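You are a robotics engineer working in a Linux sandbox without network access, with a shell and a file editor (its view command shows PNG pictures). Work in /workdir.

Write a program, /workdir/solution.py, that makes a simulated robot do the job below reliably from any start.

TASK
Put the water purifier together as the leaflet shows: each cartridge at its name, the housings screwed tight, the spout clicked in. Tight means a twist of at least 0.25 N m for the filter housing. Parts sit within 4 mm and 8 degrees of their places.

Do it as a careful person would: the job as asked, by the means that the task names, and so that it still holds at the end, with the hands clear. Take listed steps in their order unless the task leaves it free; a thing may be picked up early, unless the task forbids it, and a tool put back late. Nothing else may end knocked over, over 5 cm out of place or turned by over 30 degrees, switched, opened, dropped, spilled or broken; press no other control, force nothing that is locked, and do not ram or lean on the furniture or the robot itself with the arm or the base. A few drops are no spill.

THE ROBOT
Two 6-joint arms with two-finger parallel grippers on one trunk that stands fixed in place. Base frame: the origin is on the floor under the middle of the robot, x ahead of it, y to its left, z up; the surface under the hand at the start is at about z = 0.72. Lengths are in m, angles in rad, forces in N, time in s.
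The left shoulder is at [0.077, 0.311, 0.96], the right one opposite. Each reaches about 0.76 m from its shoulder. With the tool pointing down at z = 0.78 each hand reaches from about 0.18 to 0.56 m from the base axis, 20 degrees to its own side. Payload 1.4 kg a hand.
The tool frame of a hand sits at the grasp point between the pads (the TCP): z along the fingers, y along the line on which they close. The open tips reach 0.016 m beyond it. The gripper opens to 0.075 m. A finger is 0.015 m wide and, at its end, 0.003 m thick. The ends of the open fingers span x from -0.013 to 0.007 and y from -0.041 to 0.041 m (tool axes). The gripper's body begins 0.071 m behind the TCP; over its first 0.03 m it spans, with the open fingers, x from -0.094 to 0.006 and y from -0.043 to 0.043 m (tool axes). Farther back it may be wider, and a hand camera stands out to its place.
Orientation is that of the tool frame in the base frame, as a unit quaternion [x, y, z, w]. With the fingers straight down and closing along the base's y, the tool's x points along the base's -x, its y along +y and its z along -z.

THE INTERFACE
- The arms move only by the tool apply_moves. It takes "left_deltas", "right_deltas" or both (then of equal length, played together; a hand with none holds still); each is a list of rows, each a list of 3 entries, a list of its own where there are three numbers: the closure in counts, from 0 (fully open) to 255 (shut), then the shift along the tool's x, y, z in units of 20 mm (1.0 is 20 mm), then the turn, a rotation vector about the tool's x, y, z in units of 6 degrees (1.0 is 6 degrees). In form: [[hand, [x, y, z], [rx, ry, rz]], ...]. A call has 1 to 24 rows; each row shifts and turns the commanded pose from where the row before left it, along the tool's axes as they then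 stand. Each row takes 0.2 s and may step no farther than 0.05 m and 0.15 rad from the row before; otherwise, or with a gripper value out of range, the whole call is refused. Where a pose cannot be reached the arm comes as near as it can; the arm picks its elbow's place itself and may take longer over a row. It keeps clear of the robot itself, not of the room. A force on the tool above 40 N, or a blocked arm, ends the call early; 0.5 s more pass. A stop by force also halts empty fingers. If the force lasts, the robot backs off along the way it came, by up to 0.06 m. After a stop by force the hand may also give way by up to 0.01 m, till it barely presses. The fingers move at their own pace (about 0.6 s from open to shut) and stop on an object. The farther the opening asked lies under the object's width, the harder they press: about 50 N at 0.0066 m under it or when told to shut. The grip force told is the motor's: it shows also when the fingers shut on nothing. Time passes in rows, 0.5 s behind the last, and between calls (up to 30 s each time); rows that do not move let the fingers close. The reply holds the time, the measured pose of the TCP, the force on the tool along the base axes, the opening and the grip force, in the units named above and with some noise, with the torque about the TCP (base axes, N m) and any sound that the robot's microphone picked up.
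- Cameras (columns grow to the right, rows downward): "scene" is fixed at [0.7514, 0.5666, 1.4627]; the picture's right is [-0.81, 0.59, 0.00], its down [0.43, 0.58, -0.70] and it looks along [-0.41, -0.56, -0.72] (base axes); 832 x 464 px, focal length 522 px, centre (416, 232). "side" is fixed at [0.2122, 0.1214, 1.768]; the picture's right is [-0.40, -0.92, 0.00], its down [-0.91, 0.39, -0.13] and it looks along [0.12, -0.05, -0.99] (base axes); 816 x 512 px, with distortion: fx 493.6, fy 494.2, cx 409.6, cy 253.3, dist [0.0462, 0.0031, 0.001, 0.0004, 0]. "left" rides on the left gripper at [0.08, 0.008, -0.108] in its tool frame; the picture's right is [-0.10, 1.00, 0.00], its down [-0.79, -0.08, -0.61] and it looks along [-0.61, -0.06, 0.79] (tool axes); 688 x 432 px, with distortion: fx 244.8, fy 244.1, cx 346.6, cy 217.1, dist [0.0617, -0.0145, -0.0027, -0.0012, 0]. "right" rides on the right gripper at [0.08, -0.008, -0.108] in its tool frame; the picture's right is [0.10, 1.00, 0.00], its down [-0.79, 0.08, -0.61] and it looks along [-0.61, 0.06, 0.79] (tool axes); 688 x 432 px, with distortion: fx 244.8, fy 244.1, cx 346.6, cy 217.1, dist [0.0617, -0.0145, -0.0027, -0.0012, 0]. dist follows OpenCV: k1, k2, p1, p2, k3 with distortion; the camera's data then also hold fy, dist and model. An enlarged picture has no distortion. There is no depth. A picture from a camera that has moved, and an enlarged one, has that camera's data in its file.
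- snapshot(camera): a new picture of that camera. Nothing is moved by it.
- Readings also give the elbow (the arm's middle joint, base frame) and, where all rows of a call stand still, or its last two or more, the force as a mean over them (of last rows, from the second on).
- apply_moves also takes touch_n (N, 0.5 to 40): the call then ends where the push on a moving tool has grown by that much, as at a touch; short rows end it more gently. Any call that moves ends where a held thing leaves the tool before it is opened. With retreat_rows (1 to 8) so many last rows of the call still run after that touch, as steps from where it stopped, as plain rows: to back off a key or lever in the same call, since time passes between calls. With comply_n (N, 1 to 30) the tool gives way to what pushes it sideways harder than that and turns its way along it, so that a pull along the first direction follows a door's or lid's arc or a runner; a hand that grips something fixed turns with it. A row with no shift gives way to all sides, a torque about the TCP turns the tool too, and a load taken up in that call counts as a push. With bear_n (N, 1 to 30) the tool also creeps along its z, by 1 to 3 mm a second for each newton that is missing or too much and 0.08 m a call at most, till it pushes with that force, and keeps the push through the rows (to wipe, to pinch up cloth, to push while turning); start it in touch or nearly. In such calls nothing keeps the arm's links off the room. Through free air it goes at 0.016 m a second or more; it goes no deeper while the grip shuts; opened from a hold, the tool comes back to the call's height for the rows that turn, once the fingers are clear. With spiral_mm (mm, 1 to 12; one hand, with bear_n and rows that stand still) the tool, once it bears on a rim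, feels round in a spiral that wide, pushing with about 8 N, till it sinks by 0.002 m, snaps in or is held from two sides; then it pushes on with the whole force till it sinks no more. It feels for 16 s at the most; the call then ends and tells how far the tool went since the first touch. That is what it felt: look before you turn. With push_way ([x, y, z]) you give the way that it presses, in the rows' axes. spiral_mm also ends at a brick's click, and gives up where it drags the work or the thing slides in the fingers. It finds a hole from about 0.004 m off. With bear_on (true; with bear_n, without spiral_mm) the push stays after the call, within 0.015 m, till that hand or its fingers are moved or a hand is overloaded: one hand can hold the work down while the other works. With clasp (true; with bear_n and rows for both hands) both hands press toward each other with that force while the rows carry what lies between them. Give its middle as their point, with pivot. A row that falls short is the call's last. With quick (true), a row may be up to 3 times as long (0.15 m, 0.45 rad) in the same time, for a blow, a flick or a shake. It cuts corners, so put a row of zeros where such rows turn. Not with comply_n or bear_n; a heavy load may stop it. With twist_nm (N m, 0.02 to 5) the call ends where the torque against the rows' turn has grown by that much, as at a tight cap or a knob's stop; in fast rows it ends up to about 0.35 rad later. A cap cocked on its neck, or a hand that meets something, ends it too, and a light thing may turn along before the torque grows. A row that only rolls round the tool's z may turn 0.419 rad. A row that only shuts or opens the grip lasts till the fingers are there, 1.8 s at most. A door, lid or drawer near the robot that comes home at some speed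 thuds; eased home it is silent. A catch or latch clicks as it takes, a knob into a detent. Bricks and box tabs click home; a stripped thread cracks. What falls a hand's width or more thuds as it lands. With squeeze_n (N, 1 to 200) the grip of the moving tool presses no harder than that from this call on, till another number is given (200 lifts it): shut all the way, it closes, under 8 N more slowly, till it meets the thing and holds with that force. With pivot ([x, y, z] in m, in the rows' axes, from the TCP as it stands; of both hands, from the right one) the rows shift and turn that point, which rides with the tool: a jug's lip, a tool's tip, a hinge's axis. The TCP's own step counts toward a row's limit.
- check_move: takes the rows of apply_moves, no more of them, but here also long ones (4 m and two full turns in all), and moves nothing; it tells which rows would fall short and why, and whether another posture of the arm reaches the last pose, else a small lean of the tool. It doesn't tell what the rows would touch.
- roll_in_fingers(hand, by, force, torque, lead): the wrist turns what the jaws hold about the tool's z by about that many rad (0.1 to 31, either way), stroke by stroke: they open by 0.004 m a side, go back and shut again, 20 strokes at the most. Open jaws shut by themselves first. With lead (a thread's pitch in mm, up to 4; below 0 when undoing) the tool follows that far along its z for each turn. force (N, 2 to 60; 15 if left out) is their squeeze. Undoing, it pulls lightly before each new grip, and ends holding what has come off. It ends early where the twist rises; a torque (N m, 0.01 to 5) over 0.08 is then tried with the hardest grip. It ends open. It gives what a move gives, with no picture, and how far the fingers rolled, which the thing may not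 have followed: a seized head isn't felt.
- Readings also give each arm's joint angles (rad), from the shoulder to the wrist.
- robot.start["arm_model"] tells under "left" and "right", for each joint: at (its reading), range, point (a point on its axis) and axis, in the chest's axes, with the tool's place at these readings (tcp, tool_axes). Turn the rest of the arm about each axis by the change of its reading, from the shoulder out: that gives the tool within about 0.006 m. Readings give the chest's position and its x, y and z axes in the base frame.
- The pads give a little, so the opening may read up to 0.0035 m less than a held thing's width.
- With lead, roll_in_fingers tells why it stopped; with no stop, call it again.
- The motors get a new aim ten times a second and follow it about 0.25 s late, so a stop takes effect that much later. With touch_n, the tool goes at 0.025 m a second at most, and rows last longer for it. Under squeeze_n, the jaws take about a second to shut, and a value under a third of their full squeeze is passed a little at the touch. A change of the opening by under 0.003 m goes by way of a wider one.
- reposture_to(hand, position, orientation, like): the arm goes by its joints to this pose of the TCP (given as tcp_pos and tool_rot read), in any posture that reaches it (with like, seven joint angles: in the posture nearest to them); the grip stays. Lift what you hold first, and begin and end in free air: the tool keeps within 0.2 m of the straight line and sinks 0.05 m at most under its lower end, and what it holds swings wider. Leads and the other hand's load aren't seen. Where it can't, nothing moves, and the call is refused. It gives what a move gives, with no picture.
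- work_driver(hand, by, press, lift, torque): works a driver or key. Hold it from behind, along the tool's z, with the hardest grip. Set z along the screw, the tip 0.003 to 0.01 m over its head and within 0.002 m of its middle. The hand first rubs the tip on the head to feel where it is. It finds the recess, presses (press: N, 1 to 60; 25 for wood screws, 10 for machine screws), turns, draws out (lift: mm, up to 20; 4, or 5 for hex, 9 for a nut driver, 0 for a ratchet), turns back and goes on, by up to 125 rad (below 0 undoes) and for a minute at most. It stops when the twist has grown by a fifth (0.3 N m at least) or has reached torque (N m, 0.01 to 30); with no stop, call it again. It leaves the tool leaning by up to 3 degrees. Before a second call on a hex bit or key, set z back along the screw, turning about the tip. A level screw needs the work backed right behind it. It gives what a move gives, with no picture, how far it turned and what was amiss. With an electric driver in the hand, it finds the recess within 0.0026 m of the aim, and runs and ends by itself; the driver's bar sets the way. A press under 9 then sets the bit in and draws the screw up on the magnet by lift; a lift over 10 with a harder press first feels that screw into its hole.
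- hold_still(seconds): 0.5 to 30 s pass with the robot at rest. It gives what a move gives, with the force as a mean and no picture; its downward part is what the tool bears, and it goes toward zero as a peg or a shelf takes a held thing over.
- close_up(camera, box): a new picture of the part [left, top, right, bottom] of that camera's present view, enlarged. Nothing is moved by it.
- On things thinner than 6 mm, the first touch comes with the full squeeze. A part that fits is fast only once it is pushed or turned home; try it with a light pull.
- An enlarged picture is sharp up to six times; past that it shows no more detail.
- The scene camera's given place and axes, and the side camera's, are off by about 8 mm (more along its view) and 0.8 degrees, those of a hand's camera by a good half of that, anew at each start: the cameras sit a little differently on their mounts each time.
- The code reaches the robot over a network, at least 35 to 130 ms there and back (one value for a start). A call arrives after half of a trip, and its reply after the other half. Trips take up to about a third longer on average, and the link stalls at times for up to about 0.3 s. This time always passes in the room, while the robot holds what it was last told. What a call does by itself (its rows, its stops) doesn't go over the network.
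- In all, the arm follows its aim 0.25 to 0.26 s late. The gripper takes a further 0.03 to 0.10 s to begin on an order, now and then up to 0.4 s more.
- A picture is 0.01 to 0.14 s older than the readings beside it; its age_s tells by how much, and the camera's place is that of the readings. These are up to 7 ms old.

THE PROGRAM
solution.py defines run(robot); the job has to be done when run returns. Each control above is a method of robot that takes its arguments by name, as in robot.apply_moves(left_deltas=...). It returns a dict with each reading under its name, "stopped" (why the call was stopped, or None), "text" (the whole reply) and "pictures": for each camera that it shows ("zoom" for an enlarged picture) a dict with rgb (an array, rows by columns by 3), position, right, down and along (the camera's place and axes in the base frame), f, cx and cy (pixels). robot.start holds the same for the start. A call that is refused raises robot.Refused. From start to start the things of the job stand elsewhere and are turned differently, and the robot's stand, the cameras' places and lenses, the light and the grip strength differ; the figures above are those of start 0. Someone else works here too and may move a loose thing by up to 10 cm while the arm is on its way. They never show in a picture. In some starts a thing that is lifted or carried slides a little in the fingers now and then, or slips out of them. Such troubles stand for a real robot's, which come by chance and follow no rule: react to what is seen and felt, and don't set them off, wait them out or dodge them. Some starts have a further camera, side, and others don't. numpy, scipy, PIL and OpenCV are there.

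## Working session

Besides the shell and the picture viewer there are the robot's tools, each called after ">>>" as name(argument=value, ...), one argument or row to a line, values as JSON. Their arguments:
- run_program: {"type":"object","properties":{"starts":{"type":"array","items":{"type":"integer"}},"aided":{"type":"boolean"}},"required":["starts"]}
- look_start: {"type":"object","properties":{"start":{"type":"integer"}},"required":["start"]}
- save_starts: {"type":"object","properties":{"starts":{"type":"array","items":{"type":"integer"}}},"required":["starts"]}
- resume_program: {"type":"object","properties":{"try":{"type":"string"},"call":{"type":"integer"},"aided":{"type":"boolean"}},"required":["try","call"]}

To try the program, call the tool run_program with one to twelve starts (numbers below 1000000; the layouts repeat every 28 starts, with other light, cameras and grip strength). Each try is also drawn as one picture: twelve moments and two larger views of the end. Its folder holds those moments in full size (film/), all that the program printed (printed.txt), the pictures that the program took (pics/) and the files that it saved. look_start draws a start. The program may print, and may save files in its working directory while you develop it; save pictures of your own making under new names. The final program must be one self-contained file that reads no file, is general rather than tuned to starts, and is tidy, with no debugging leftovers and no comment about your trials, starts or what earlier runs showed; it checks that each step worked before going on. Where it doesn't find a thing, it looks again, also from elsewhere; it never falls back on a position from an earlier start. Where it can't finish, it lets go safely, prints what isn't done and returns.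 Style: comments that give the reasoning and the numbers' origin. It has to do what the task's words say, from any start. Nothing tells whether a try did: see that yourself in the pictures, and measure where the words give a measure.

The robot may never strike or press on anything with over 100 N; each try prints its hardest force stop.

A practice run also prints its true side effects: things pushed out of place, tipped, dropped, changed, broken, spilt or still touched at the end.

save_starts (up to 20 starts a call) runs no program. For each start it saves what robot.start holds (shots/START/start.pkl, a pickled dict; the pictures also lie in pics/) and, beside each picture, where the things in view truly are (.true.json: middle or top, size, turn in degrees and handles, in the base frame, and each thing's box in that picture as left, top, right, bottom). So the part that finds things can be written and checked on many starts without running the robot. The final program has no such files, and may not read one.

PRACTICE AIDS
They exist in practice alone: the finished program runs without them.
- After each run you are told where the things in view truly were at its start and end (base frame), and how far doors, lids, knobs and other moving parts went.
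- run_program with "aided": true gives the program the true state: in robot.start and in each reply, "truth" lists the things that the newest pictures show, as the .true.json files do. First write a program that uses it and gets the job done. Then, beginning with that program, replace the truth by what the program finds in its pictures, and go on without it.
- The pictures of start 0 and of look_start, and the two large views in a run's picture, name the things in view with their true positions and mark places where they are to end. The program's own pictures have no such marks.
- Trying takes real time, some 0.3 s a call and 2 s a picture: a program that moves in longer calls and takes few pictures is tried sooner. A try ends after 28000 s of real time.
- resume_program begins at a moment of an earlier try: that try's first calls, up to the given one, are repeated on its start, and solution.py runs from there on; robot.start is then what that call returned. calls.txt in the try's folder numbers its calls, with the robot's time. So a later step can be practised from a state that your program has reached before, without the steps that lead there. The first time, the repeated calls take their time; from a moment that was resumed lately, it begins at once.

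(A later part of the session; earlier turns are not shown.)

>>> run_program(
  starts=[26,54,82,16,44],
)

```text
start 26: the program ran to its end; ended at 352 s after 234 calls; force stops 0; side effects: none; picture: runs/041_start26/film.png
truly, at the start (base frame, m): purifier base middle [0.405, -0.026, 0.745], turned -9.0 degrees; seal ring middle [0.385, 0.256, 0.738], turned -90.0 degrees; sediment cartridge middle [0.511, 0.443, 0.77], turned -2.0 degrees; end plug middle [0.307, 0.139, 0.733], turned -142.0 degrees; seal ring middle [0.475, 0.256, 0.738], turned -90.0 degrees; carbon cartridge middle [0.734, 0.241, 0.77], turned -57.0 degrees; end plug middle [0.462, 0.171, 0.733], turned 51.0 degrees; seal ring middle [0.565, 0.256, 0.738], turned -90.0 degrees; mineral cartridge middle [0.27, 0.335, 0.77], turned -60.0 degrees; end plug middle [0.399, 0.193, 0.733], turned -103.0 degrees; filter housing middle [0.283, -0.107, 0.747], turned 58.0 degrees; filter housing middle [0.478, -0.107, 0.772], turned -99.0 degrees; filter housing middle [0.615, -0.245, 0.794], turned 63.0 degrees; purifier spout middle [0.386, -0.303, 0.834], turned -90.0 degrees; housing board middle [0.484, -0.253, 0.736], turned -90.0 degrees; side rail middle [0.49, 0.611, 0.742], turned 0.0 degrees
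truly, at the end (base frame, m): purifier base middle [0.405, -0.026, 0.745], turned -9.0 degrees; seal ring middle [0.385, 0.256, 0.738], turned -90.0 degrees; sediment cartridge middle [0.511, 0.443, 0.77], turned -2.0 degrees; end plug middle [0.307, 0.139, 0.733], turned -142.0 degrees; seal ring middle [0.475, 0.256, 0.738], turned -90.0 degrees; carbon cartridge middle [0.734, 0.241, 0.77], turned -57.0 degrees; end plug middle [0.462, 0.171, 0.733], turned 51.0 degrees; seal ring middle [0.565, 0.256, 0.738], turned -90.0 degrees; mineral cartridge middle [0.27, 0.335, 0.77], turned -60.0 degrees; end plug middle [0.399, 0.193, 0.733], turned -103.0 degrees; filter housing middle [0.283, -0.107, 0.747], turned 58.0 degrees; filter housing middle [0.477, -0.107, 0.772], turned -101.0 degrees; filter housing middle [0.615, -0.245, 0.794], turned 63.0 degrees; purifier spout middle [0.528, -0.039, 0.853], turned -6.0 degrees; cartridge board middle [0.475, 0.32, 0.731], turned -90.0 degrees; side rail middle [0.49, 0.611, 0.742], turned 0.0 degrees
in True
81 PLAN spout 3.709 right 30 True [ 0.528 -0.008  0.752] -30 1 0
211 SWIVEL 30.06 [1.5 0.6 0.5 0.6 0.7 0.9]
219 SWIVELLED 0.02859 [-0.  -0.   1.6] [-7.5 -2.  -2. ] False
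220 CLICK 4 True [-0.8  1.7  3.4]
233 SPOUT YAW [3.1 2.7 4.6] 3.055
time 351.9 calls 235 234 wall 370 robot 310 cpu 47

start 54: the program ran to its end; ended at 355 s after 203 calls; force stops 0; side effects: none; picture: runs/041_start54/film.png
truly, at the start (base frame, m): purifier base middle [0.405, -0.026, 0.745], turned -9.0 degrees; seal ring middle [0.385, 0.256, 0.738], turned -90.0 degrees; sediment cartridge middle [0.511, 0.443, 0.77], turned -2.0 degrees; end plug middle [0.307, 0.139, 0.733], turned -142.0 degrees; seal ring middle [0.475, 0.256, 0.738], turned -90.0 degrees; carbon cartridge middle [0.734, 0.241, 0.77], turned -57.0 degrees; end plug middle [0.462, 0.171, 0.733], turned 51.0 degrees; seal ring middle [0.565, 0.256, 0.738], turned -90.0 degrees; mineral cartridge middle [0.27, 0.335, 0.77], turned -60.0 degrees; end plug middle [0.399, 0.193, 0.733], turned -103.0 degrees; filter housing middle [0.283, -0.107, 0.747], turned 58.0 degrees; filter housing middle [0.478, -0.107, 0.772], turned -99.0 degrees; filter housing middle [0.615, -0.245, 0.794], turned 63.0 degrees; purifier spout middle [0.386, -0.303, 0.834], turned -90.0 degrees; housing board middle [0.484, -0.253, 0.736], turned -90.0 degrees; side rail middle [0.49, 0.611, 0.742], turned 0.0 degrees
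truly, at the end (base frame, m): purifier base middle [0.405, -0.026, 0.745], turned -9.0 degrees; seal ring middle [0.385, 0.256, 0.738], turned -90.0 degrees; sediment cartridge middle [0.511, 0.443, 0.77], turned -2.0 degrees; end plug middle [0.307, 0.139, 0.733], turned -142.0 degrees; seal ring middle [0.475, 0.256, 0.738], turned -90.0 degrees; carbon cartridge middle [0.734, 0.241, 0.77], turned -57.0 degrees; end plug middle [0.462, 0.171, 0.733], turned 51.0 degrees; seal ring middle [0.565, 0.256, 0.738], turned -90.0 degrees; mineral cartridge middle [0.27, 0.335, 0.77], turned -60.0 degrees; end plug middle [0.399, 0.193, 0.733], turned -103.0 degrees; filter housing middle [0.283, -0.107, 0.747], turned 58.0 degrees; filter housing middle [0.478, -0.107, 0.772], turned -99.0 degrees; filter housing middle [0.615, -0.245, 0.794], turned 63.0 degrees; purifier spout middle [0.528, -0.04, 0.853], turned -5.0 degrees; cartridge board middle [0.475, 0.32, 0.731], turned -90.0 degrees; tea packet middle [0.48, -0.59, 0.731], turned -82.0 degrees
in True
78 PLAN spout 3.885 right 30 True [ 0.528 -0.     0.752] -30 1 0
117 SWIVEL 29.98 [inf 0.8 0.5 0.6 0.7 0.9]
121 SWIVELLED -29.98 [0. 0. 0.] [ 7.4  3.3 -0.7] True
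134 SPOUT YAW [-30.  -28.8 -29.7] -29.74
134 PLAN spout 4.632 right 30 True [ 0.528 -0.001  0.752] -30 1 0
177 SWIVEL 30.22 [inf 2.  0.7 0.6 0.7 0.8]
185 SWIVELLED 0.0591 [-0.842 -0.37  -0.157] [-8.8 -2.6 -2.2] False
186 CLICK 4 False [0.  0.8 4.6]
187 CLICK 8 True [-3.  -0.4  9.4]
201 SPOUT YAW [4.2 3.3 3.7] 3.676
time 355.4 calls 204 203 wall 346 robot 288 cpu 44

start 82: the program ran to its end; ended at 363 s after 204 calls; force stops 0; side effects: none; picture: runs/041_start82/film.png
truly, at the start (base frame, m): purifier base middle [0.405, -0.026, 0.745], turned -9.0 degrees; seal ring middle [0.385, 0.256, 0.738], turned -90.0 degrees; sediment cartridge middle [0.511, 0.443, 0.77], turned -2.0 degrees; end plug middle [0.307, 0.139, 0.733], turned -142.0 degrees; seal ring middle [0.475, 0.256, 0.738], turned -90.0 degrees; carbon cartridge middle [0.734, 0.241, 0.77], turned -57.0 degrees; end plug middle [0.462, 0.171, 0.733], turned 51.0 degrees; seal ring middle [0.565, 0.256, 0.738], turned -90.0 degrees; mineral cartridge middle [0.27, 0.335, 0.77], turned -60.0 degrees; end plug middle [0.399, 0.193, 0.733], turned -103.0 degrees; filter housing middle [0.283, -0.107, 0.747], turned 58.0 degrees; filter housing middle [0.478, -0.107, 0.772], turned -99.0 degrees; filter housing middle [0.615, -0.245, 0.794], turned 63.0 degrees; purifier spout middle [0.386, -0.303, 0.834], turned -90.0 degrees; side rail middle [0.49, 0.611, 0.742], turned 0.0 degrees; post cap middle [0.355, 0.732, 0.737], turned -90.0 degrees
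truly, at the end (base frame, m): purifier base middle [0.405, -0.026, 0.745], turned -9.0 degrees; seal ring middle [0.385, 0.256, 0.738], turned -90.0 degrees; sediment cartridge middle [0.511, 0.443, 0.77], turned -2.0 degrees; end plug middle [0.307, 0.139, 0.733], turned -142.0 degrees; seal ring middle [0.475, 0.256, 0.738], turned -90.0 degrees; carbon cartridge middle [0.734, 0.241, 0.77], turned -57.0 degrees; end plug middle [0.462, 0.171, 0.733], turned 51.0 degrees; seal ring middle [0.565, 0.256, 0.738], turned -90.0 degrees; mineral cartridge middle [0.27, 0.335, 0.77], turned -60.0 degrees; end plug middle [0.399, 0.193, 0.733], turned -103.0 degrees; filter housing middle [0.283, -0.107, 0.747], turned 58.0 degrees; filter housing middle [0.478, -0.107, 0.772], turned -99.0 degrees; filter housing middle [0.615, -0.245, 0.794], turned 63.0 degrees; purifier spout middle [0.527, -0.039, 0.853], turned -9.0 degrees; cartridge board middle [0.475, 0.32, 0.731], turned -90.0 degrees; tea packet middle [0.48, -0.59, 0.731], turned -82.0 degrees
in True
75 PLAN spout 3.783 right 30 True [ 0.528 -0.001  0.752] -30 1 0
128 SWIVEL 30.06 [inf 0.9 0.5 0.6 0.7 0.9]
136 SWIVELLED 0.01906 [-1.9  1.   1.7] [-9.7 -3.3 -2.3] False
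137 CLICK 4 True [2.4 2.2 7. ]
150 SPOUT YAW [-5.7 -6.9 -7.5] -6.888
150 PLAN spout 7.998 right 34 True [ 0.528 -0.001  0.752] -30 1 0
179 SWIVEL 30.27 [1.9 0.6 0.5 0.6 0.7 0.9]
187 SWIVELLED 0.1151 [-0.655 -0.194 -0.11 ] [-9.4 -3.7 -3.2] False
188 CLICK 4 True [2.5 1.9 6.8]
202 SPOUT YAW [ 0.291  0.017 -0.143] 0.0174
time 362.8 calls 205 204 wall 353 robot 298 cpu 42

start 16: the program ran to its end; ended at 230 s after 131 calls; force stops 0; side effects: none; picture: runs/041_start16/film.png
truly, at the start (base frame, m): purifier base middle [0.423, -0.015, 0.745], turned -20.0 degrees; seal ring middle [0.335, 0.156, 0.738], turned -90.0 degrees; sediment cartridge middle [0.481, 0.3, 0.778], turned 9.0 degrees; end plug middle [0.579, 0.314, 0.733], turned -53.0 degrees; seal ring middle [0.425, 0.156, 0.738], turned -90.0 degrees; carbon cartridge middle [0.594, 0.148, 0.77], turned 72.0 degrees; end plug middle [0.27, 0.262, 0.733], turned 85.0 degrees; seal ring middle [0.515, 0.156, 0.738], turned -90.0 degrees; mineral cartridge middle [0.337, 0.317, 0.778], turned -86.0 degrees; end plug middle [0.424, 0.351, 0.733], turned -47.0 degrees; filter housing middle [0.373, -0.27, 0.786], turned -66.0 degrees; filter housing middle [0.465, -0.266, 0.786], turned 76.0 degrees; filter housing middle [0.508, -0.383, 0.794], turned -121.0 degrees; purifier spout middle [0.302, -0.477, 0.834], turned -87.0 degrees; cartridge board middle [0.425, 0.22, 0.731], turned -90.0 degrees; housing board middle [0.398, -0.423, 0.736], turned -87.0 degrees
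truly, at the end (base frame, m): purifier base middle [0.423, -0.015, 0.745], turned -20.0 degrees; seal ring middle [0.335, 0.156, 0.738], turned -90.0 degrees; sediment cartridge middle [0.481, 0.3, 0.778], turned 9.0 degrees; end plug middle [0.579, 0.314, 0.733], turned -53.0 degrees; seal ring middle [0.425, 0.156, 0.738], turned -90.0 degrees; carbon cartridge middle [0.594, 0.148, 0.77], turned 72.0 degrees; end plug middle [0.27, 0.262, 0.733], turned 85.0 degrees; seal ring middle [0.515, 0.156, 0.738], turned -90.0 degrees; mineral cartridge middle [0.337, 0.317, 0.778], turned -86.0 degrees; end plug middle [0.424, 0.351, 0.733], turned -47.0 degrees; filter housing middle [0.373, -0.27, 0.786], turned -66.0 degrees; filter housing middle [0.465, -0.266, 0.786], turned 76.0 degrees; filter housing middle [0.508, -0.383, 0.794], turned -121.0 degrees; purifier spout middle [0.541, -0.051, 0.853], turned -18.0 degrees; housing board middle [0.398, -0.422, 0.736], turned -87.0 degrees; side rail middle [0.44, 0.511, 0.742], turned 0.0 degrees
in True
25 PLAN spout 3.688 right 30 True [ 0.541 -0.032  0.752] -20 1 0
59 SWIVEL 20.26 [1.4 0.5 0.5 0.6 0.7 0.8]
63 SWIVELLED -20.26 [ 0. -0.  0.] [ 9.   3.6 -0.7] True
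76 SPOUT YAW [-19.5 -20.8 -21.7] -20.76
76 PLAN spout 4.315 right 30 True [ 0.541 -0.032  0.752] -20 1 0
108 SWIVEL 20.35 [2.1 0.5 0.5 0.6 0.7 0.8]
116 SWIVELLED 0.2333 [-1.5 -0.7 -0.1] [-9.2 -2.  -2.1] False
117 CLICK 4 True [ 1.  -0.5  6.7]
130 SPOUT YAW [0.6 0.8 1.3] 0.779
time 230.1 calls 132 131 wall 206 robot 176 cpu 25

start 44: the program ran to its end; ended at 301 s after 200 calls; force stops 0; side effects: none; picture: runs/041_start44/film.png
truly, at the start (base frame, m): purifier base middle [0.423, -0.015, 0.745], turned -20.0 degrees; seal ring middle [0.335, 0.156, 0.738], turned -90.0 degrees; sediment cartridge middle [0.481, 0.3, 0.778], turned 9.0 degrees; end plug middle [0.579, 0.314, 0.733], turned -53.0 degrees; seal ring middle [0.425, 0.156, 0.738], turned -90.0 degrees; carbon cartridge middle [0.594, 0.148, 0.77], turned 72.0 degrees; end plug middle [0.27, 0.262, 0.733], turned 85.0 degrees; seal ring middle [0.515, 0.156, 0.738], turned -90.0 degrees; mineral cartridge middle [0.337, 0.317, 0.778], turned -86.0 degrees; end plug middle [0.424, 0.351, 0.733], turned -47.0 degrees; filter housing middle [0.373, -0.27, 0.786], turned -66.0 degrees; filter housing middle [0.465, -0.266, 0.786], turned 76.0 degrees; filter housing middle [0.508, -0.383, 0.794], turned -121.0 degrees; purifier spout middle [0.302, -0.477, 0.834], turned -87.0 degrees; cartridge board middle [0.425, 0.22, 0.731], turned -90.0 degrees; housing board middle [0.398, -0.423, 0.736], turned -87.0 degrees
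truly, at the end (base frame, m): purifier base middle [0.423, -0.018, 0.745], turned -21.0 degrees; seal ring middle [0.335, 0.156, 0.738], turned -90.0 degrees; sediment cartridge middle [0.481, 0.3, 0.778], turned 9.0 degrees; end plug middle [0.579, 0.314, 0.733], turned -53.0 degrees; seal ring middle [0.425, 0.156, 0.738], turned -90.0 degrees; carbon cartridge middle [0.594, 0.148, 0.77], turned 72.0 degrees; end plug middle [0.27, 0.262, 0.733], turned 85.0 degrees; seal ring middle [0.515, 0.156, 0.738], turned -90.0 degrees; mineral cartridge middle [0.337, 0.317, 0.778], turned -86.0 degrees; end plug middle [0.424, 0.351, 0.733], turned -47.0 degrees; filter housing middle [0.373, -0.27, 0.786], turned -66.0 degrees; filter housing middle [0.465, -0.266, 0.786], turned 76.0 degrees; filter housing middle [0.508, -0.383, 0.794], turned -121.0 degrees; purifier spout middle [0.538, -0.055, 0.853], turned -23.0 degrees; housing board middle [0.398, -0.423, 0.736], turned -87.0 degrees; side rail middle [0.44, 0.511, 0.742], turned 0.0 degrees
in True
22 PLAN spout 3.684 right 30 True [ 0.541 -0.035  0.752] -20 1 0
108 SWIVEL 19.51 [1.7 0.5 0.5 0.6 0.7 0.8]
123 SPOUT YAW [-25.4 -25.7 -32.9] -25.7
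123 PLAN spout 4.04 right 30 True [ 0.54  -0.035  0.752] -20 1 0
177 SWIVEL 19.43 [0.902 0.415 0.473 0.579 0.693 0.815]
185 SWIVELLED -0.1626 [-0.2 -1.6  1.1] [-8.9 -3.  -3. ] False
186 CLICK 4 True [3.5 2.3 6.9]
199 SPOUT YAW [-2.6 -3.4 -1.6] -2.608
time 300.9 calls 201 200 wall 303 robot 262 cpu 26
```

```bash
cd /workdir && grep -n "=====\|TROUBLE\|PLAN housing\|examine housing\|candidate housing" runs/038_start26/notes.txt | cut -c1-190
```

```text
1:0 ===== find the parts 0
52:18 candidate housing (1.467 1.417 0.8491 0.8041)
59:18 examine housing ((0.8515 3 91 -30) (0.6985 3 91 150)) 3 [ 0.28  -0.104  0.75 ] [ 0.794 -0.608 -0.012]
60:18 candidate housing (1.417 0.8491 0.7101)
66:18 examine housing ((0.881 5 0 0)) 5 [ 0.612 -0.232  0.79 ] [0. 0. 1.]
213:44 candidate housing (0.7673 0.6921 0.6788)
224:44 examine housing ((0 0 91 82) (0 0 91 -98)) 5 [ 0.476 -0.168  0.75 ] [-0.382 -0.924 -0.012]
236:46 examine housing ((0 0 91 78) (0 0 91 -102)) 5 [ 0.476 -0.168  0.75 ] [-0.382 -0.924 -0.012]
237:46 candidate housing (0.6921 0.6788)
248:46 examine housing ((0 0 91 180) (0 0 91 0)) 5 [ 0.432 -0.148  0.75 ] [ 0.991 -0.13  -0.012]
260:48 examine housing ((0 0 91 -180) (0 0 91 0)) 5 [ 0.432 -0.148  0.75 ] [ 0.991 -0.13  -0.012]
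261:48 candidate housing (0.6788)
272:48 examine housing ((0 0 91 -8) (0 0 91 165)) 5 [ 0.512 -0.156  0.75 ] [ 0.924 -0.382 -0.012]
284:50 examine housing ((0 0 91 -8) (0 0 91 163)) 5 [ 0.512 -0.156  0.75 ] [ 0.924 -0.382 -0.012]
309:69 candidate housing (0.6818 0.6599 0.6491)
320:69 examine housing ((0 0 91 82) (0 0 91 -98)) 5 [ 0.476 -0.168  0.75 ] [-0.382 -0.924 -0.012]
332:71 examine housing ((0 0 91 73) (0 0 91 -107)) 5 [ 0.476 -0.168  0.75 ] [-0.382 -0.924 -0.012]
333:71 candidate housing (0.6599 0.6491)
344:71 examine housing ((0 0 91 180) (0 0 91 0)) 5 [ 0.432 -0.148  0.75 ] [ 0.991 -0.13  -0.012]
356:73 examine housing ((0.08352 1 91 180) (0 0 91 0)) 5 [ 0.432 -0.148  0.75 ] [ 0.991 -0.13  -0.012]
357:73 candidate housing (0.6491)
368:73 examine housing ((0 0 91 -7) (0 0 91 173)) 5 [ 0.512 -0.148  0.75 ] [ 0.991 -0.13  -0.012]
380:75 examine housing ((0 0 91 -7) (0 0 91 170)) 5 [ 0.512 -0.148  0.75 ] [ 0.991 -0.13  -0.012]
383:75 ===== fit the seal ring at neck 3 145.8
436:191 TROUBLE the seal ring does not come to rest over its place
438:191 ===== fit the seal ring at neck 3 266.9
518:219 candidate housing (1.547 1.462 0.9388 0.8593)
527:219 examine housing ((0.873 4 91 -30) (0.746 4 91 150)) 4 [ 0.288 -0.096  0.75 ] [-0.794  0.608 -0.012]
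528:219 candidate housing (1.462 0.8593 0.8542 0.7313)
539:219 examine housing ((0.8749 5 0 0) (0.146 1 91 135)) 5 [ 0.616 -0.256  0.79 ] [0. 0. 1.]
540:219 candidate housing (0.8542 0.7053)
551:219 examine housing ((0.1244 1 91 -97) (0.2605 2 91 83)) 5 [ 0.46  -0.156  0.75 ] [-0.13  -0.991 -0.012]
563:221 examine housing ((0.1116 1 91 -93) (0.2241 2 91 87)) 5 [ 0.46  -0.156  0.75 ] [-0.13  -0.991 -0.012]
564:221 candidate housing (0.7053)
575:221 examine housing ((0 0 91 83) (0 0 91 -97)) 5 [ 0.46  -0.196  0.75 ] [-0.13  -0.991 -0.012]
587:224 examine housing ((0 0 91 83) (0 0 91 -105)) 5 [ 0.46  -0.196  0.75 ] [-0.13  -0.991 -0.012]
711:249 candidate housing (0.7974 0.7596 0.7066 0.6571)
722:249 examine housing ((0.1342 1 91 83) (0.128 1 91 -97)) 5 [ 0.46  -0.156  0.75 ] [-0.13  -0.991 -0.012]
734:251 examine housing ((0.2351 2 91 -100) (0.3257 3 91 80)) 5 [ 0.46  -0.156  0.75 ] [-0.13  -0.991 -0.012]
746:253 examine housing ((0.4917 4 91 -100) (0.4569 4 91 80)) 5 [ 0.46  -0.156  0.75 ] [-0.13  -0.991 -0.012]
747:253 candidate housing (0.7596 0.7066 0.6571)
758:253 examine housing ((0 0 91 83) (0 0 91 -90)) 5 [ 0.456 -0.196  0.75 ] [-0.13  -0.991 -0.012]
770:255 examine housing ((0 0 91 78) (0 0 91 -97)) 5 [ 0.456 -0.196  0.75 ] [-0.13  -0.991 -0.012]
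771:255 candidate housing (0.7066 0.6571)
782:255 examine housing ((0 0 91 180) (0 0 91 7)) 5 [ 0.412 -0.168  0.75 ] [ 0.991 -0.13  -0.012]
794:257 examine housing ((0 0 91 171) (0 0 91 -9)) 5 [ 0.412 -0.168  0.75 ] [ 0.991 -0.13  -0.012]
795:257 candidate housing (0.6571)
806:257 examine housing ((0 0 91 -15) (0 0 91 172)) 5 [ 0.492 -0.176  0.75 ] [ 0.924 -0.382 -0.012]
818:259 examine housing ((0 0 91 3) (0 0 91 -177)) 5 [ 0.492 -0.176  0.75 ] [ 0.924 -0.382 -0.012]
844:278 candidate housing (0.9118 0.7349 0.6944 0.6845)
855:278 examine housing ((0.119 1 91 -105) (0.1159 1 91 75)) 5 [ 0.456 -0.156  0.75 ] [-0.382 -0.924 -0.012]
867:280 examine housing ((0.3798 4 91 80) (0.6512 4 91 -100)) 5 [ 0.456 -0.156  0.75 ] [-0.382 -0.924 -0.012]
879:282 examine housing ((0.2282 3 91 80) (0.4219 3 91 -100)) 5 [ 0.456 -0.156  0.75 ] [-0.382 -0.924 -0.012]
880:282 candidate housing (0.7349 0.6944 0.6845 0.6493)
896:282 examine housing ((0 0 0 0) (0 0 91 83) (0 0 91 -90)) 5 [ 0.456 -0.196  0.75 ] [-0.13  -0.991 -0.012]
913:284 examine housing ((0 0 0 0) (0 0 91 83) (0 0 91 -90)) 5 [ 0.456 -0.196  0.75 ] [-0.13  -0.991 -0.012]
914:284 candidate housing (0.6944 0.6845 0.6493)
930:284 examine housing ((0 0 0 0) (0 0 91 0) (0 0 91 173)) 5 [ 0.492 -0.168  0.75 ] [ 0.991 -0.13  -0.012]
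947:286 examine housing ((0 0 0 0) (0 0 91 -7) (0 0 91 173)) 5 [ 0.492 -0.168  0.75 ] [ 0.991 -0.13  -0.012]
948:286 candidate housing (0.6845 0.6493)
959:286 examine housing ((0 0 91 0) (0 0 91 180)) 5 [ 0.412 -0.168  0.75 ] [ 0.991 -0.13  -0.012]
971:288 examine housing ((0 0 91 0) (0 0 91 171)) 5 [ 0.412 -0.168  0.75 ] [ 0.991 -0.13  -0.012]
1024:407 TROUBLE the seal ring does not come to rest over its place
1026:407 ===== fit the seal ring at neck 3 577.5
1099:435 candidate housing (1.537 1.463 0.9536 0.9336)
1108:435 examine housing ((0.8824 4 91 -30) (0.7278 4 91 150)) 4 [ 0.288 -0.096  0.75 ] [-0.794  0.608 -0.012]
1109:435 candidate housing (1.463 0.9336 0.8693 0.7224)
1120:435 examine housing ((0.8708 5 0 0) (0 0 91 135)) 5 [ 0.616 -0.248  0.79 ] [0. 0. 1.]
1121:435 candidate housing (0.8693 0.7128)
1132:435 examine housing ((0.3501 3 91 -97) (0.3788 3 91 83)) 5 [ 0.46  -0.156  0.75 ] [-0.13  -0.991 -0.012]
1144:437 examine housing ((0.3929 4 91 -102) (0.3794 4 91 78)) 5 [ 0.46  -0.156  0.75 ] [-0.13  -0.991 -0.012]
1157:441 examine housing ((0.2384 3 91 78) (0.2445 3 91 -102)) 5 [ 0.46  -0.156  0.75 ] [-0.13  -0.991 -0.012]
1158:441 candidate housing (0.7128)
1169:441 examine housing ((0 0 91 83) (0 0 91 -97)) 5 [ 0.456 -0.196  0.75 ] [-0.13  -0.991 -0.012]
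1182:445 examine housing ((0 0 91 71) (0 0 91 -109)) 5 [ 0.456 -0.196  0.75 ] [-0.13  -0.991 -0.012]
1306:470 candidate housing (0.9674 0.75 0.7076 0.6919)
1317:470 examine housing ((0.2355 2 91 -98) (0.3617 3 91 75)) 5 [ 0.456 -0.156  0.75 ] [-0.382 -0.924 -0.012]
1329:472 examine housing ((0.3529 4 91 80) (0.4041 4 91 -100)) 5 [ 0.456 -0.156  0.75 ] [-0.382 -0.924 -0.012]
1341:474 examine housing ((0.2198 3 91 80) (0.2532 3 91 -100)) 5 [ 0.456 -0.156  0.75 ] [-0.382 -0.924 -0.012]
1342:474 candidate housing (0.75 0.7076 0.6919 0.6624)
1353:474 examine housing ((0 0 91 0) (0 0 91 180)) 5 [ 0.492 -0.172  0.75 ] [ 0.991 -0.13  -0.012]
1365:477 examine housing ((0 0 91 0) (0 0 91 180)) 5 [ 0.492 -0.172  0.75 ] [ 0.991 -0.13  -0.012]
1366:477 candidate housing (0.7076 0.6919 0.6624 0.6268)
1377:477 examine housing ((0 0 91 83) (0 0 91 -97)) 5 [ 0.456 -0.196  0.75 ] [-0.13  -0.991 -0.012]
1389:479 examine housing ((0 0 91 83) (0 0 91 -97)) 5 [ 0.456 -0.196  0.75 ] [-0.13  -0.991 -0.012]
1390:479 candidate housing (0.6919 0.6624 0.6268)
1401:479 examine housing ((0 0 91 180) (0 0 91 7)) 5 [ 0.412 -0.172  0.75 ] [ 0.991 -0.13  -0.012]
1413:481 examine housing ((0 0 91 -180) (0 0 91 0)) 5 [ 0.412 -0.172  0.75 ] [ 0.991 -0.13  -0.012]
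1439:500 candidate housing (0.9151 0.7436 0.6949 0.6434)
1455:500 examine housing ((0 0 0 0) (0 0 91 -105) (0 0 91 75)) 5 [ 0.456 -0.156  0.75 ] [-0.382 -0.924 -0.012]
1472:502 examine housing ((0 0 0 0) (0 0 91 -105) (0 0 91 75)) 5 [ 0.456 -0.156  0.75 ] [-0.382 -0.924 -0.012]
1473:502 candidate housing (0.7436 0.6949 0.6434 0.641)
1489:502 examine housing ((0 0 0 0) (0 0 91 83) (0 0 91 -90)) 5 [ 0.456 -0.196  0.75 ] [-0.13  -0.991 -0.012]
1506:504 examine housing ((0.1187 1 0 0) (0 0 91 83) (0 0 91 -90)) 5 [ 0.456 -0.196  0.75 ] [-0.13  -0.991 -0.012]
1507:504 candidate housing (0.6949 0.6434 0.641 0.6186)
1523:504 examine housing ((0 0 0 0) (0 0 91 -8) (0 0 91 165)) 5 [ 0.492 -0.176  0.75 ] [ 0.924 -0.382 -0.012]
1540:506 examine housing ((0 0 0 0) (0 0 91 -8) (0 0 91 165)) 5 [ 0.492 -0.176  0.75 ] [ 0.924 -0.382 -0.012]
1541:506 candidate housing (0.6434 0.641 0.6186)
1552:506 examine housing ((0 0 0 0) (0 0 91 135)) 5 [ 0.436 -0.096  0.79 ] [0. 0. 1.]
1564:508 examine housing ((0 0 0 0) (0 0 91 135)) 5 [ 0.436 -0.096  0.79 ] [0. 0. 1.]
1597:540 ===== fit the seal ring at neck 2 816.4
1629:568 ===== fit the seal ring at neck 1 855.6
1661:595 ===== fit the mineral cartridge at neck 3 892.9
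1686:626 ===== fit the carbon cartridge at neck 2 937.6
1746:665 ===== fit the sediment cartridge at neck 1 981.9
1776:696 ===== fit the end plug at neck 3 1024
1820:736 ===== fit the end plug at neck 2 1075
1873:802 ===== fit the end plug at neck 1 1150
1884:805 TROUBLE the end plug is not where it was
1886:805 ===== fit the end plug at neck 1 1155
1910:824 candidate housing (1.522 1.47 0.977 0.9128)
1919:824 examine housing ((0.8848 4 91 -30) (0.7314 4 91 150)) 4 [ 0.288 -0.096  0.75 ] [-0.794  0.608 -0.012]
1920:824 candidate housing (1.47 0.9128 0.82 0.7203)
1931:824 examine housing ((0.8815 5 0 0) (0.1333 1 91 135)) 5 [ 0.616 -0.248  0.79 ] [0. 0. 1.]
1932:824 candidate housing (0.82 0.6635)
1943:824 examine housing ((0.1218 1 91 -97) (0.3737 3 91 83)) 5 [ 0.452 -0.156  0.75 ] [-0.13  -0.991 -0.012]
1955:826 examine housing ((0.2424 2 91 -93) (0.4431 4 91 80)) 5 [ 0.452 -0.156  0.75 ] [-0.13  -0.991 -0.012]
1967:828 examine housing ((0.257 3 91 -100) (0.2454 3 91 80)) 5 [ 0.452 -0.156  0.75 ] [-0.13  -0.991 -0.012]
1968:828 candidate housing (0.6635)
1979:828 examine housing ((0 0 91 98) (0 0 91 -75)) 5 [ 0.464 -0.196  0.75 ] [ 0.131 -0.991 -0.012]
2001:830 examine housing ((0 0 91 84) (0 0 91 -96) (0 0 91 -68) (0 0 91 112)) 5 [ 0.464 -0.196  0.75 ] [ 0.131 -0.991 -0.012]
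2094:855 candidate housing (0.8007 0.7614 0.7303 0.6864)
2105:855 examine housing ((0.1207 1 91 -97) (0.4882 4 91 83)) 5 [ 0.452 -0.156  0.75 ] [-0.13  -0.991 -0.012]
2117:857 examine housing ((0.3874 4 91 78) (0.397 4 91 -102)) 5 [ 0.452 -0.156  0.75 ] [-0.13  -0.991 -0.012]
2129:859 examine housing ((0.1831 2 91 -100) (0.1583 2 91 85)) 5 [ 0.452 -0.156  0.75 ] [-0.13  -0.991 -0.012]
2130:859 candidate housing (0.7614 0.7303 0.6864)
2141:859 examine housing ((0 0 91 83) (0 0 91 -90)) 5 [ 0.452 -0.196  0.75 ] [-0.13  -0.991 -0.012]
2153:862 examine housing ((0 0 91 83) (0 0 91 -97)) 5 [ 0.452 -0.196  0.75 ] [-0.13  -0.991 -0.012]
2154:862 candidate housing (0.7303 0.6864)
2165:862 examine housing ((0 0 91 0) (0 0 91 180)) 5 [ 0.492 -0.172  0.75 ] [ 0.991 -0.13  -0.012]
2177:864 examine housing ((0 0 91 0) (0 0 91 -180)) 5 [ 0.492 -0.172  0.75 ] [ 0.991 -0.13  -0.012]
2178:864 candidate housing (0.6864)
2189:864 examine housing ((0 0 91 180) (0 0 91 0)) 5 [ 0.412 -0.172  0.75 ] [ 0.991 -0.13  -0.012]
2201:867 examine housing ((0 0 91 180) (0 0 91 0)) 5 [ 0.412 -0.172  0.75 ] [ 0.991 -0.13  -0.012]
2227:886 candidate housing (0.8009 0.7284 0.6741 0.6694)
2238:886 examine housing ((0 0 91 -97) (0.3508 3 91 83)) 5 [ 0.452 -0.156  0.75 ] [-0.13  -0.991 -0.012]
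2250:888 examine housing ((0.4028 4 91 83) (0.4136 4 91 -97)) 5 [ 0.452 -0.156  0.75 ] [-0.13  -0.991 -0.012]
2262:890 examine housing ((0.2284 3 91 83) (0.2242 3 91 -97)) 5 [ 0.452 -0.156  0.75 ] [-0.13  -0.991 -0.012]
2263:890 candidate housing (0.7284 0.6741 0.6694 0.6007)
2274:890 examine housing ((0 0 91 83) (0 0 91 -90)) 5 [ 0.456 -0.196  0.75 ] [-0.13  -0.991 -0.012]
2286:892 examine housing ((0 0 91 83) (0 0 91 -97)) 5 [ 0.456 -0.196  0.75 ] [-0.13  -0.991 -0.012]
2287:892 candidate housing (0.6741 0.6694 0.6007)
2298:892 examine housing ((0 0 91 0) (0 0 91 180)) 5 [ 0.412 -0.172  0.75 ] [ 0.991 -0.13  -0.012]
2310:894 examine housing ((0 0 91 171) (0 0 91 -9)) 5 [ 0.412 -0.172  0.75 ] [ 0.991 -0.13  -0.012]
2311:894 candidate housing (0.6694 0.6007)
2322:894 examine housing ((0 0 91 0) (0 0 91 173)) 5 [ 0.492 -0.172  0.75 ] [ 0.991 -0.13  -0.012]
2334:897 examine housing ((0 0 91 0) (0 0 91 180)) 5 [ 0.492 -0.172  0.75 ] [ 0.991 -0.13  -0.012]
2398:940 ===== fit the housing at neck 3 1402
2404:943 examine housing ((0 0 0 -8)) 1 [ 0.473 -0.019  0.829] [ 0. -0.  1.]
2410:947 examine housing ((0 0 0 -8)) 1 [ 0.473 -0.019  0.829] [ 0. -0.  1.]
2416:951 examine housing ((0 0 0 -8)) 1 [ 0.473 -0.019  0.829] [ 0. -0.  1.]
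2423:954 PLAN housing 0.8257 right 30 True [ 0.473 -0.019  0.761] 0 1 0
2447:988 examine housing ((0.8089 1 0 -8)) 1 [ 0.473 -0.02   0.829] [ 0. -0.  1.]
2451:988 ===== tighten the housing at neck 3 1492
2516:1070 examine housing ((0.802 1 0 -8)) 1 [ 0.473 -0.019  0.822] [ 0. -0.  1.]
2519:1070 ===== fit the housing at neck 2 1680
2524:1072 examine housing ((0 0 0 -8)) 1 [ 0.39  -0.008  0.829] [ 0. -0.  1.]
2530:1076 examine housing ((0 0 0 -8)) 1 [ 0.39  -0.008  0.829] [ 0. -0.  1.]
2536:1079 examine housing ((0 0 0 -8)) 1 [ 0.39  -0.008  0.829] [ 0. -0.  1.]
2543:1081 PLAN housing 4.753 left -90 False [0.284 0.106 0.747] -81 -0.01222 0
2547:1085 examine housing ((0 0 91 88)) 1 [ 0.281 -0.101  0.748] [ 0.78  -0.626 -0.017]
2549:1085 examine housing ((0.8772 1 91 -92)) 1 [ 0.281 -0.101  0.748] [-0.854  0.519 -0.017]
2557:1103 PLAN housing 2.031 left 60 False [0.516 0.124 0.72 ] 8 1 0
2560:1107 examine housing ((0 0 91 176)) 1 [0.284 0.172 0.748] [-0.126 -0.992 -0.013]
2562:1107 examine housing ((0.8546 1 91 -4)) 1 [0.284 0.172 0.748] [-0.004  1.    -0.013]
2570:1121 PLAN housing 0.2797 left 20 True [ 0.389 -0.008  0.761] 0 1 0
2599:1153 examine housing ((0.6426 1 0 -8)) 1 [ 0.389 -0.008  0.829] [ 0. -0.  1.]
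2605:1157 examine housing ((0.6944 1 0 -8)) 1 [ 0.389 -0.008  0.829] [ 0. -0.  1.]
2609:1157 ===== tighten the housing at neck 2 1852
2671:1238 examine housing ((0.7443 1 0 -9)) 1 [ 0.389 -0.007  0.821] [0. 0. 1.]
2674:1238 ===== fit the housing at neck 1 2060
2680:1241 examine housing ((0 0 0 -10)) 1 [0.307 0.007 0.828] [0. 0. 1.]
2686:1244 examine housing ((0 0 0 -9)) 1 [0.306 0.008 0.828] [0. 0. 1.]
2692:1247 examine housing ((0 0 0 -9)) 1 [0.306 0.007 0.828] [0. 0. 1.]
2693:1247 TROUBLE the housing is not to be seen
2695:1247 ===== fit the housing at neck 1 2089
2718:1266 candidate housing (0.8995 0.6956 0.6854)
2729:1266 examine housing ((0.135 1 91 -97) (0.3996 3 91 83)) 5 [ 0.452 -0.156  0.75 ] [-0.13  -0.991 -0.012]
2741:1268 examine housing ((0.2532 2 91 -88) (0.3282 3 91 92)) 5 [ 0.452 -0.156  0.75 ] [-0.13  -0.991 -0.012]
2753:1271 examine housing ((0.4849 4 91 -90) (0.3431 3 91 90)) 5 [ 0.452 -0.156  0.75 ] [-0.13  -0.991 -0.012]
2754:1271 candidate housing (0.6956 0.6854)
2765:1271 examine housing ((0 0 91 83) (0 0 91 -97)) 5 [ 0.452 -0.196  0.75 ] [-0.13  -0.991 -0.012]
2777:1273 examine housing ((0.09177 1 91 87) (0 0 91 -93)) 5 [ 0.452 -0.196  0.75 ] [-0.13  -0.991 -0.012]
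2778:1273 candidate housing (0.6854)
2789:1273 examine housing ((0 0 91 -8) (0 0 91 172)) 5 [ 0.492 -0.176  0.75 ] [ 0.924 -0.382 -0.012]
2801:1275 examine housing ((0 0 91 0) (0 0 91 180)) 5 [ 0.492 -0.176  0.75 ] [ 0.924 -0.382 -0.012]
2846:1296 candidate housing (0.8697 0.7645 0.751 0.6196)
2857:1296 examine housing ((0.1228 1 91 -97) (0.3737 3 91 83)) 5 [ 0.448 -0.16   0.75 ] [-0.13  -0.991 -0.012]
2869:1298 examine housing ((0.1174 1 91 -88) (0.4331 4 91 84)) 5 [ 0.448 -0.16   0.75 ] [-0.13  -0.991 -0.012]
2881:1301 examine housing ((0.2451 3 91 84) (0.5132 4 91 -96)) 5 [ 0.448 -0.16   0.75 ] [-0.13  -0.991 -0.012]
2882:1301 candidate housing (0.7645 0.751 0.6196)
2893:1301 examine housing ((0 0 91 0) (0 0 91 180)) 5 [ 0.492 -0.172  0.75 ] [ 0.991 -0.13  -0.012]
2905:1303 examine housing ((0 0 91 0) (0 0 91 180)) 5 [ 0.492 -0.172  0.75 ] [ 0.991 -0.13  -0.012]
2906:1303 candidate housing (0.751 0.6196)
2917:1303 examine housing ((0 0 91 83) (0 0 91 -90)) 5 [ 0.448 -0.2    0.75 ] [-0.13  -0.991 -0.012]
2929:1305 examine housing ((0 0 91 78) (0 0 91 -97)) 5 [ 0.448 -0.2    0.75 ] [-0.13  -0.991 -0.012]
2930:1305 candidate housing (0.6196)
2941:1305 examine housing ((0 0 91 150) (0 0 91 -23)) 5 [ 0.416 -0.144  0.75 ] [ 0.794 -0.608 -0.012]
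2963:1307 examine housing ((0 0 91 178) (0 0 91 5) (0 0 91 143) (0 0 91 -37)) 5 [ 0.416 -0.144  0.75 ] [ 0.794 -0.608 -0.012]
2989:1326 candidate housing (0.8525 0.6663 0.6412 0.6322)
3000:1326 examine housing ((0 0 91 -97) (0.2304 2 91 83)) 5 [ 0.448 -0.16   0.75 ] [-0.13  -0.991 -0.012]
3012:1328 examine housing ((0.282 3 91 83) (0.6698 5 91 -97)) 5 [ 0.448 -0.16   0.75 ] [-0.13  -0.991 -0.012]
3024:1330 examine housing ((0.2339 3 91 87) (0.1731 2 91 -93)) 5 [ 0.448 -0.16   0.75 ] [-0.13  -0.991 -0.012]
3025:1330 candidate housing (0.6663 0.6412 0.6322 0.6073)
3036:1330 examine housing ((0 0 91 172) (0 0 91 -8)) 5 [ 0.492 -0.176  0.75 ] [ 0.924 -0.382 -0.012]
3048:1332 examine housing ((0 0 91 2) (0 0 91 -178)) 5 [ 0.492 -0.176  0.75 ] [ 0.924 -0.382 -0.012]
3049:1332 candidate housing (0.6412 0.6322 0.6073)
3060:1332 examine housing ((0 0 91 15) (0 0 91 -172)) 5 [ 0.412 -0.18   0.75 ] [ 0.991  0.131 -0.012]
3072:1334 examine housing ((0 0 91 -179) (0 0 91 1)) 5 [ 0.412 -0.18   0.75 ] [ 0.991  0.131 -0.012]
3073:1334 candidate housing (0.6322 0.6073)
3084:1334 examine housing ((0 0 91 -82) (0 0 91 98)) 5 [ 0.456 -0.196  0.75 ] [ 0.131 -0.991 -0.012]
3096:1337 examine housing ((0 0 91 -96) (0 0 91 84)) 5 [ 0.456 -0.196  0.75 ] [ 0.131 -0.991 -0.012]
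3103:1340 examine housing ((0 0 0 -9)) 1 [0.306 0.008 0.828] [-0.  0.  1.]
3109:1343 examine housing ((0 0 0 -9)) 1 [0.306 0.008 0.828] [-0.  0.  1.]
3115:1346 examine housing ((0 0 0 -9)) 1 [0.306 0.008 0.828] [-0.  0.  1.]
3116:1346 TROUBLE the housing is not to be seen
3118:1346 ===== fit the housing at neck 1 2289
3141:1365 candidate housing (0.9002 0.7058 0.6802)
3152:1365 examine housing ((0.4112 3 91 -97) (0.3609 3 91 83)) 5 [ 0.452 -0.156  0.75 ] [-0.13  -0.991 -0.012]
3164:1368 examine housing ((0.5593 4 91 87) (0.6852 5 91 -93)) 5 [ 0.452 -0.156  0.75 ] [-0.13  -0.991 -0.012]
3202:1377 PLAN housing 4.281 right 120 False [0.321 0.101 0.747] -126 -0.01222 0
3206:1383 examine housing ((0 0 83 -118)) 1 [ 0.451 -0.118  0.763] [-0.182 -0.975  0.128]
3208:1383 examine housing ((0 0 83 62)) 1 [ 0.451 -0.118  0.763] [0.054 0.99  0.128]
3210:1383 TROUBLE the housing is not where it was
3212:1383 ===== fit the housing at neck 1 2373
3236:1403 candidate housing (0.8365 0.7264 0.6179 0.6043)
3247:1403 examine housing ((0.2616 2 91 -98) (0.1985 2 91 82)) 5 [ 0.448 -0.16   0.75 ] [-0.382 -0.924 -0.012]
3259:1405 examine housing ((0.3804 4 91 82) (0.4399 4 91 -98)) 5 [ 0.448 -0.16   0.75 ] [-0.382 -0.924 -0.012]
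3271:1408 examine housing ((0.1692 2 91 -96) (0.1571 2 91 92)) 5 [ 0.448 -0.16   0.75 ] [-0.382 -0.924 -0.012]
3272:1408 candidate housing (0.7264 0.6179 0.6043)
3281:1408 examine housing ((0 0 91 82) (0 0 91 -98)) 4 [ 0.444 -0.196  0.75 ] [-0.382 -0.924 -0.012]
3293:1411 examine housing ((0.08137 1 91 87) (0 0 91 -93)) 5 [ 0.444 -0.196  0.75 ] [-0.382 -0.924 -0.012]
3294:1411 candidate housing (0.6179 0.6043)
3305:1411 examine housing ((0 0 91 15) (0 0 91 -172)) 5 [ 0.412 -0.18   0.75 ] [ 0.991  0.131 -0.012]
3317:1414 examine housing ((0 0 91 -179) (0 0 91 1)) 5 [ 0.412 -0.18   0.75 ] [ 0.991  0.131 -0.012]
3318:1414 candidate housing (0.6043)
3329:1414 examine housing ((0 0 91 8) (0 0 91 -172)) 5 [ 0.488 -0.16   0.75 ] [ 0.991  0.131 -0.012]
3341:1417 examine housing ((0 0 91 3) (0 0 91 -177)) 5 [ 0.488 -0.16   0.75 ] [ 0.991  0.131 -0.012]
3392:1438 candidate housing (0.8205 0.6597 0.6402 0.6117)
3403:1438 examine housing ((0.1125 1 91 -97) (0.1156 1 91 83)) 5 [ 0.448 -0.16   0.75 ] [-0.13  -0.991 -0.012]
3415:1440 examine housing ((0.4026 4 91 83) (0.7349 5 91 -97)) 5 [ 0.448 -0.16   0.75 ] [-0.13  -0.991 -0.012]
3430:1445 PLAN housing 4.56 right 120 False [0.317 0.101 0.747] -125 -0.01222 0
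3434:1451 examine housing ((0 0 77 -109)) 1 [ 0.451 -0.119  0.763] [-0.147 -0.962  0.231]
3436:1451 examine housing ((0.6247 1 77 64)) 1 [ 0.451 -0.119  0.763] [0.021 0.973 0.231]
3444:1465 PLAN housing 1.977 left 60 False [0.512 0.124 0.72 ] 9 1 0
3448:1472 examine housing ((0.6095 1 92 -35)) 1 [0.36  0.143 0.748] [-0.793 -0.609 -0.034]
3450:1472 examine housing ((0.858 1 92 145)) 1 [0.36  0.143 0.748] [ 0.707  0.706 -0.034]
3458:1490 PLAN housing 0.2854 left 20 True [0.306 0.008 0.76 ] 0 1 0
3487:1523 examine housing ((0.6163 1 0 -9)) 1 [0.306 0.008 0.828] [ 0. -0.  1.]
3493:1526 examine housing ((0.6531 1 0 -9)) 1 [0.306 0.008 0.828] [-0. -0.  1.]
3497:1526 ===== tighten the housing at neck 1 2647
3550:1598 examine housing ((0 0 0 -9)) 1 [0.306 0.008 0.821] [-0. -0.  1.]
3556:1601 examine housing ((0.721 1 0 -9)) 1 [0.306 0.008 0.821] [-0. -0.  1.]
3559:1601 ===== click the spout in, arch to the front 2841
3560:1601 TROUBLE no hand can take the spout to its place
3562:1601 ===== click the spout in, arch to the front 2841
3563:1601 TROUBLE no hand can take the spout to its place
3565:1601 ===== click the spout in, arch to the front 2841
```

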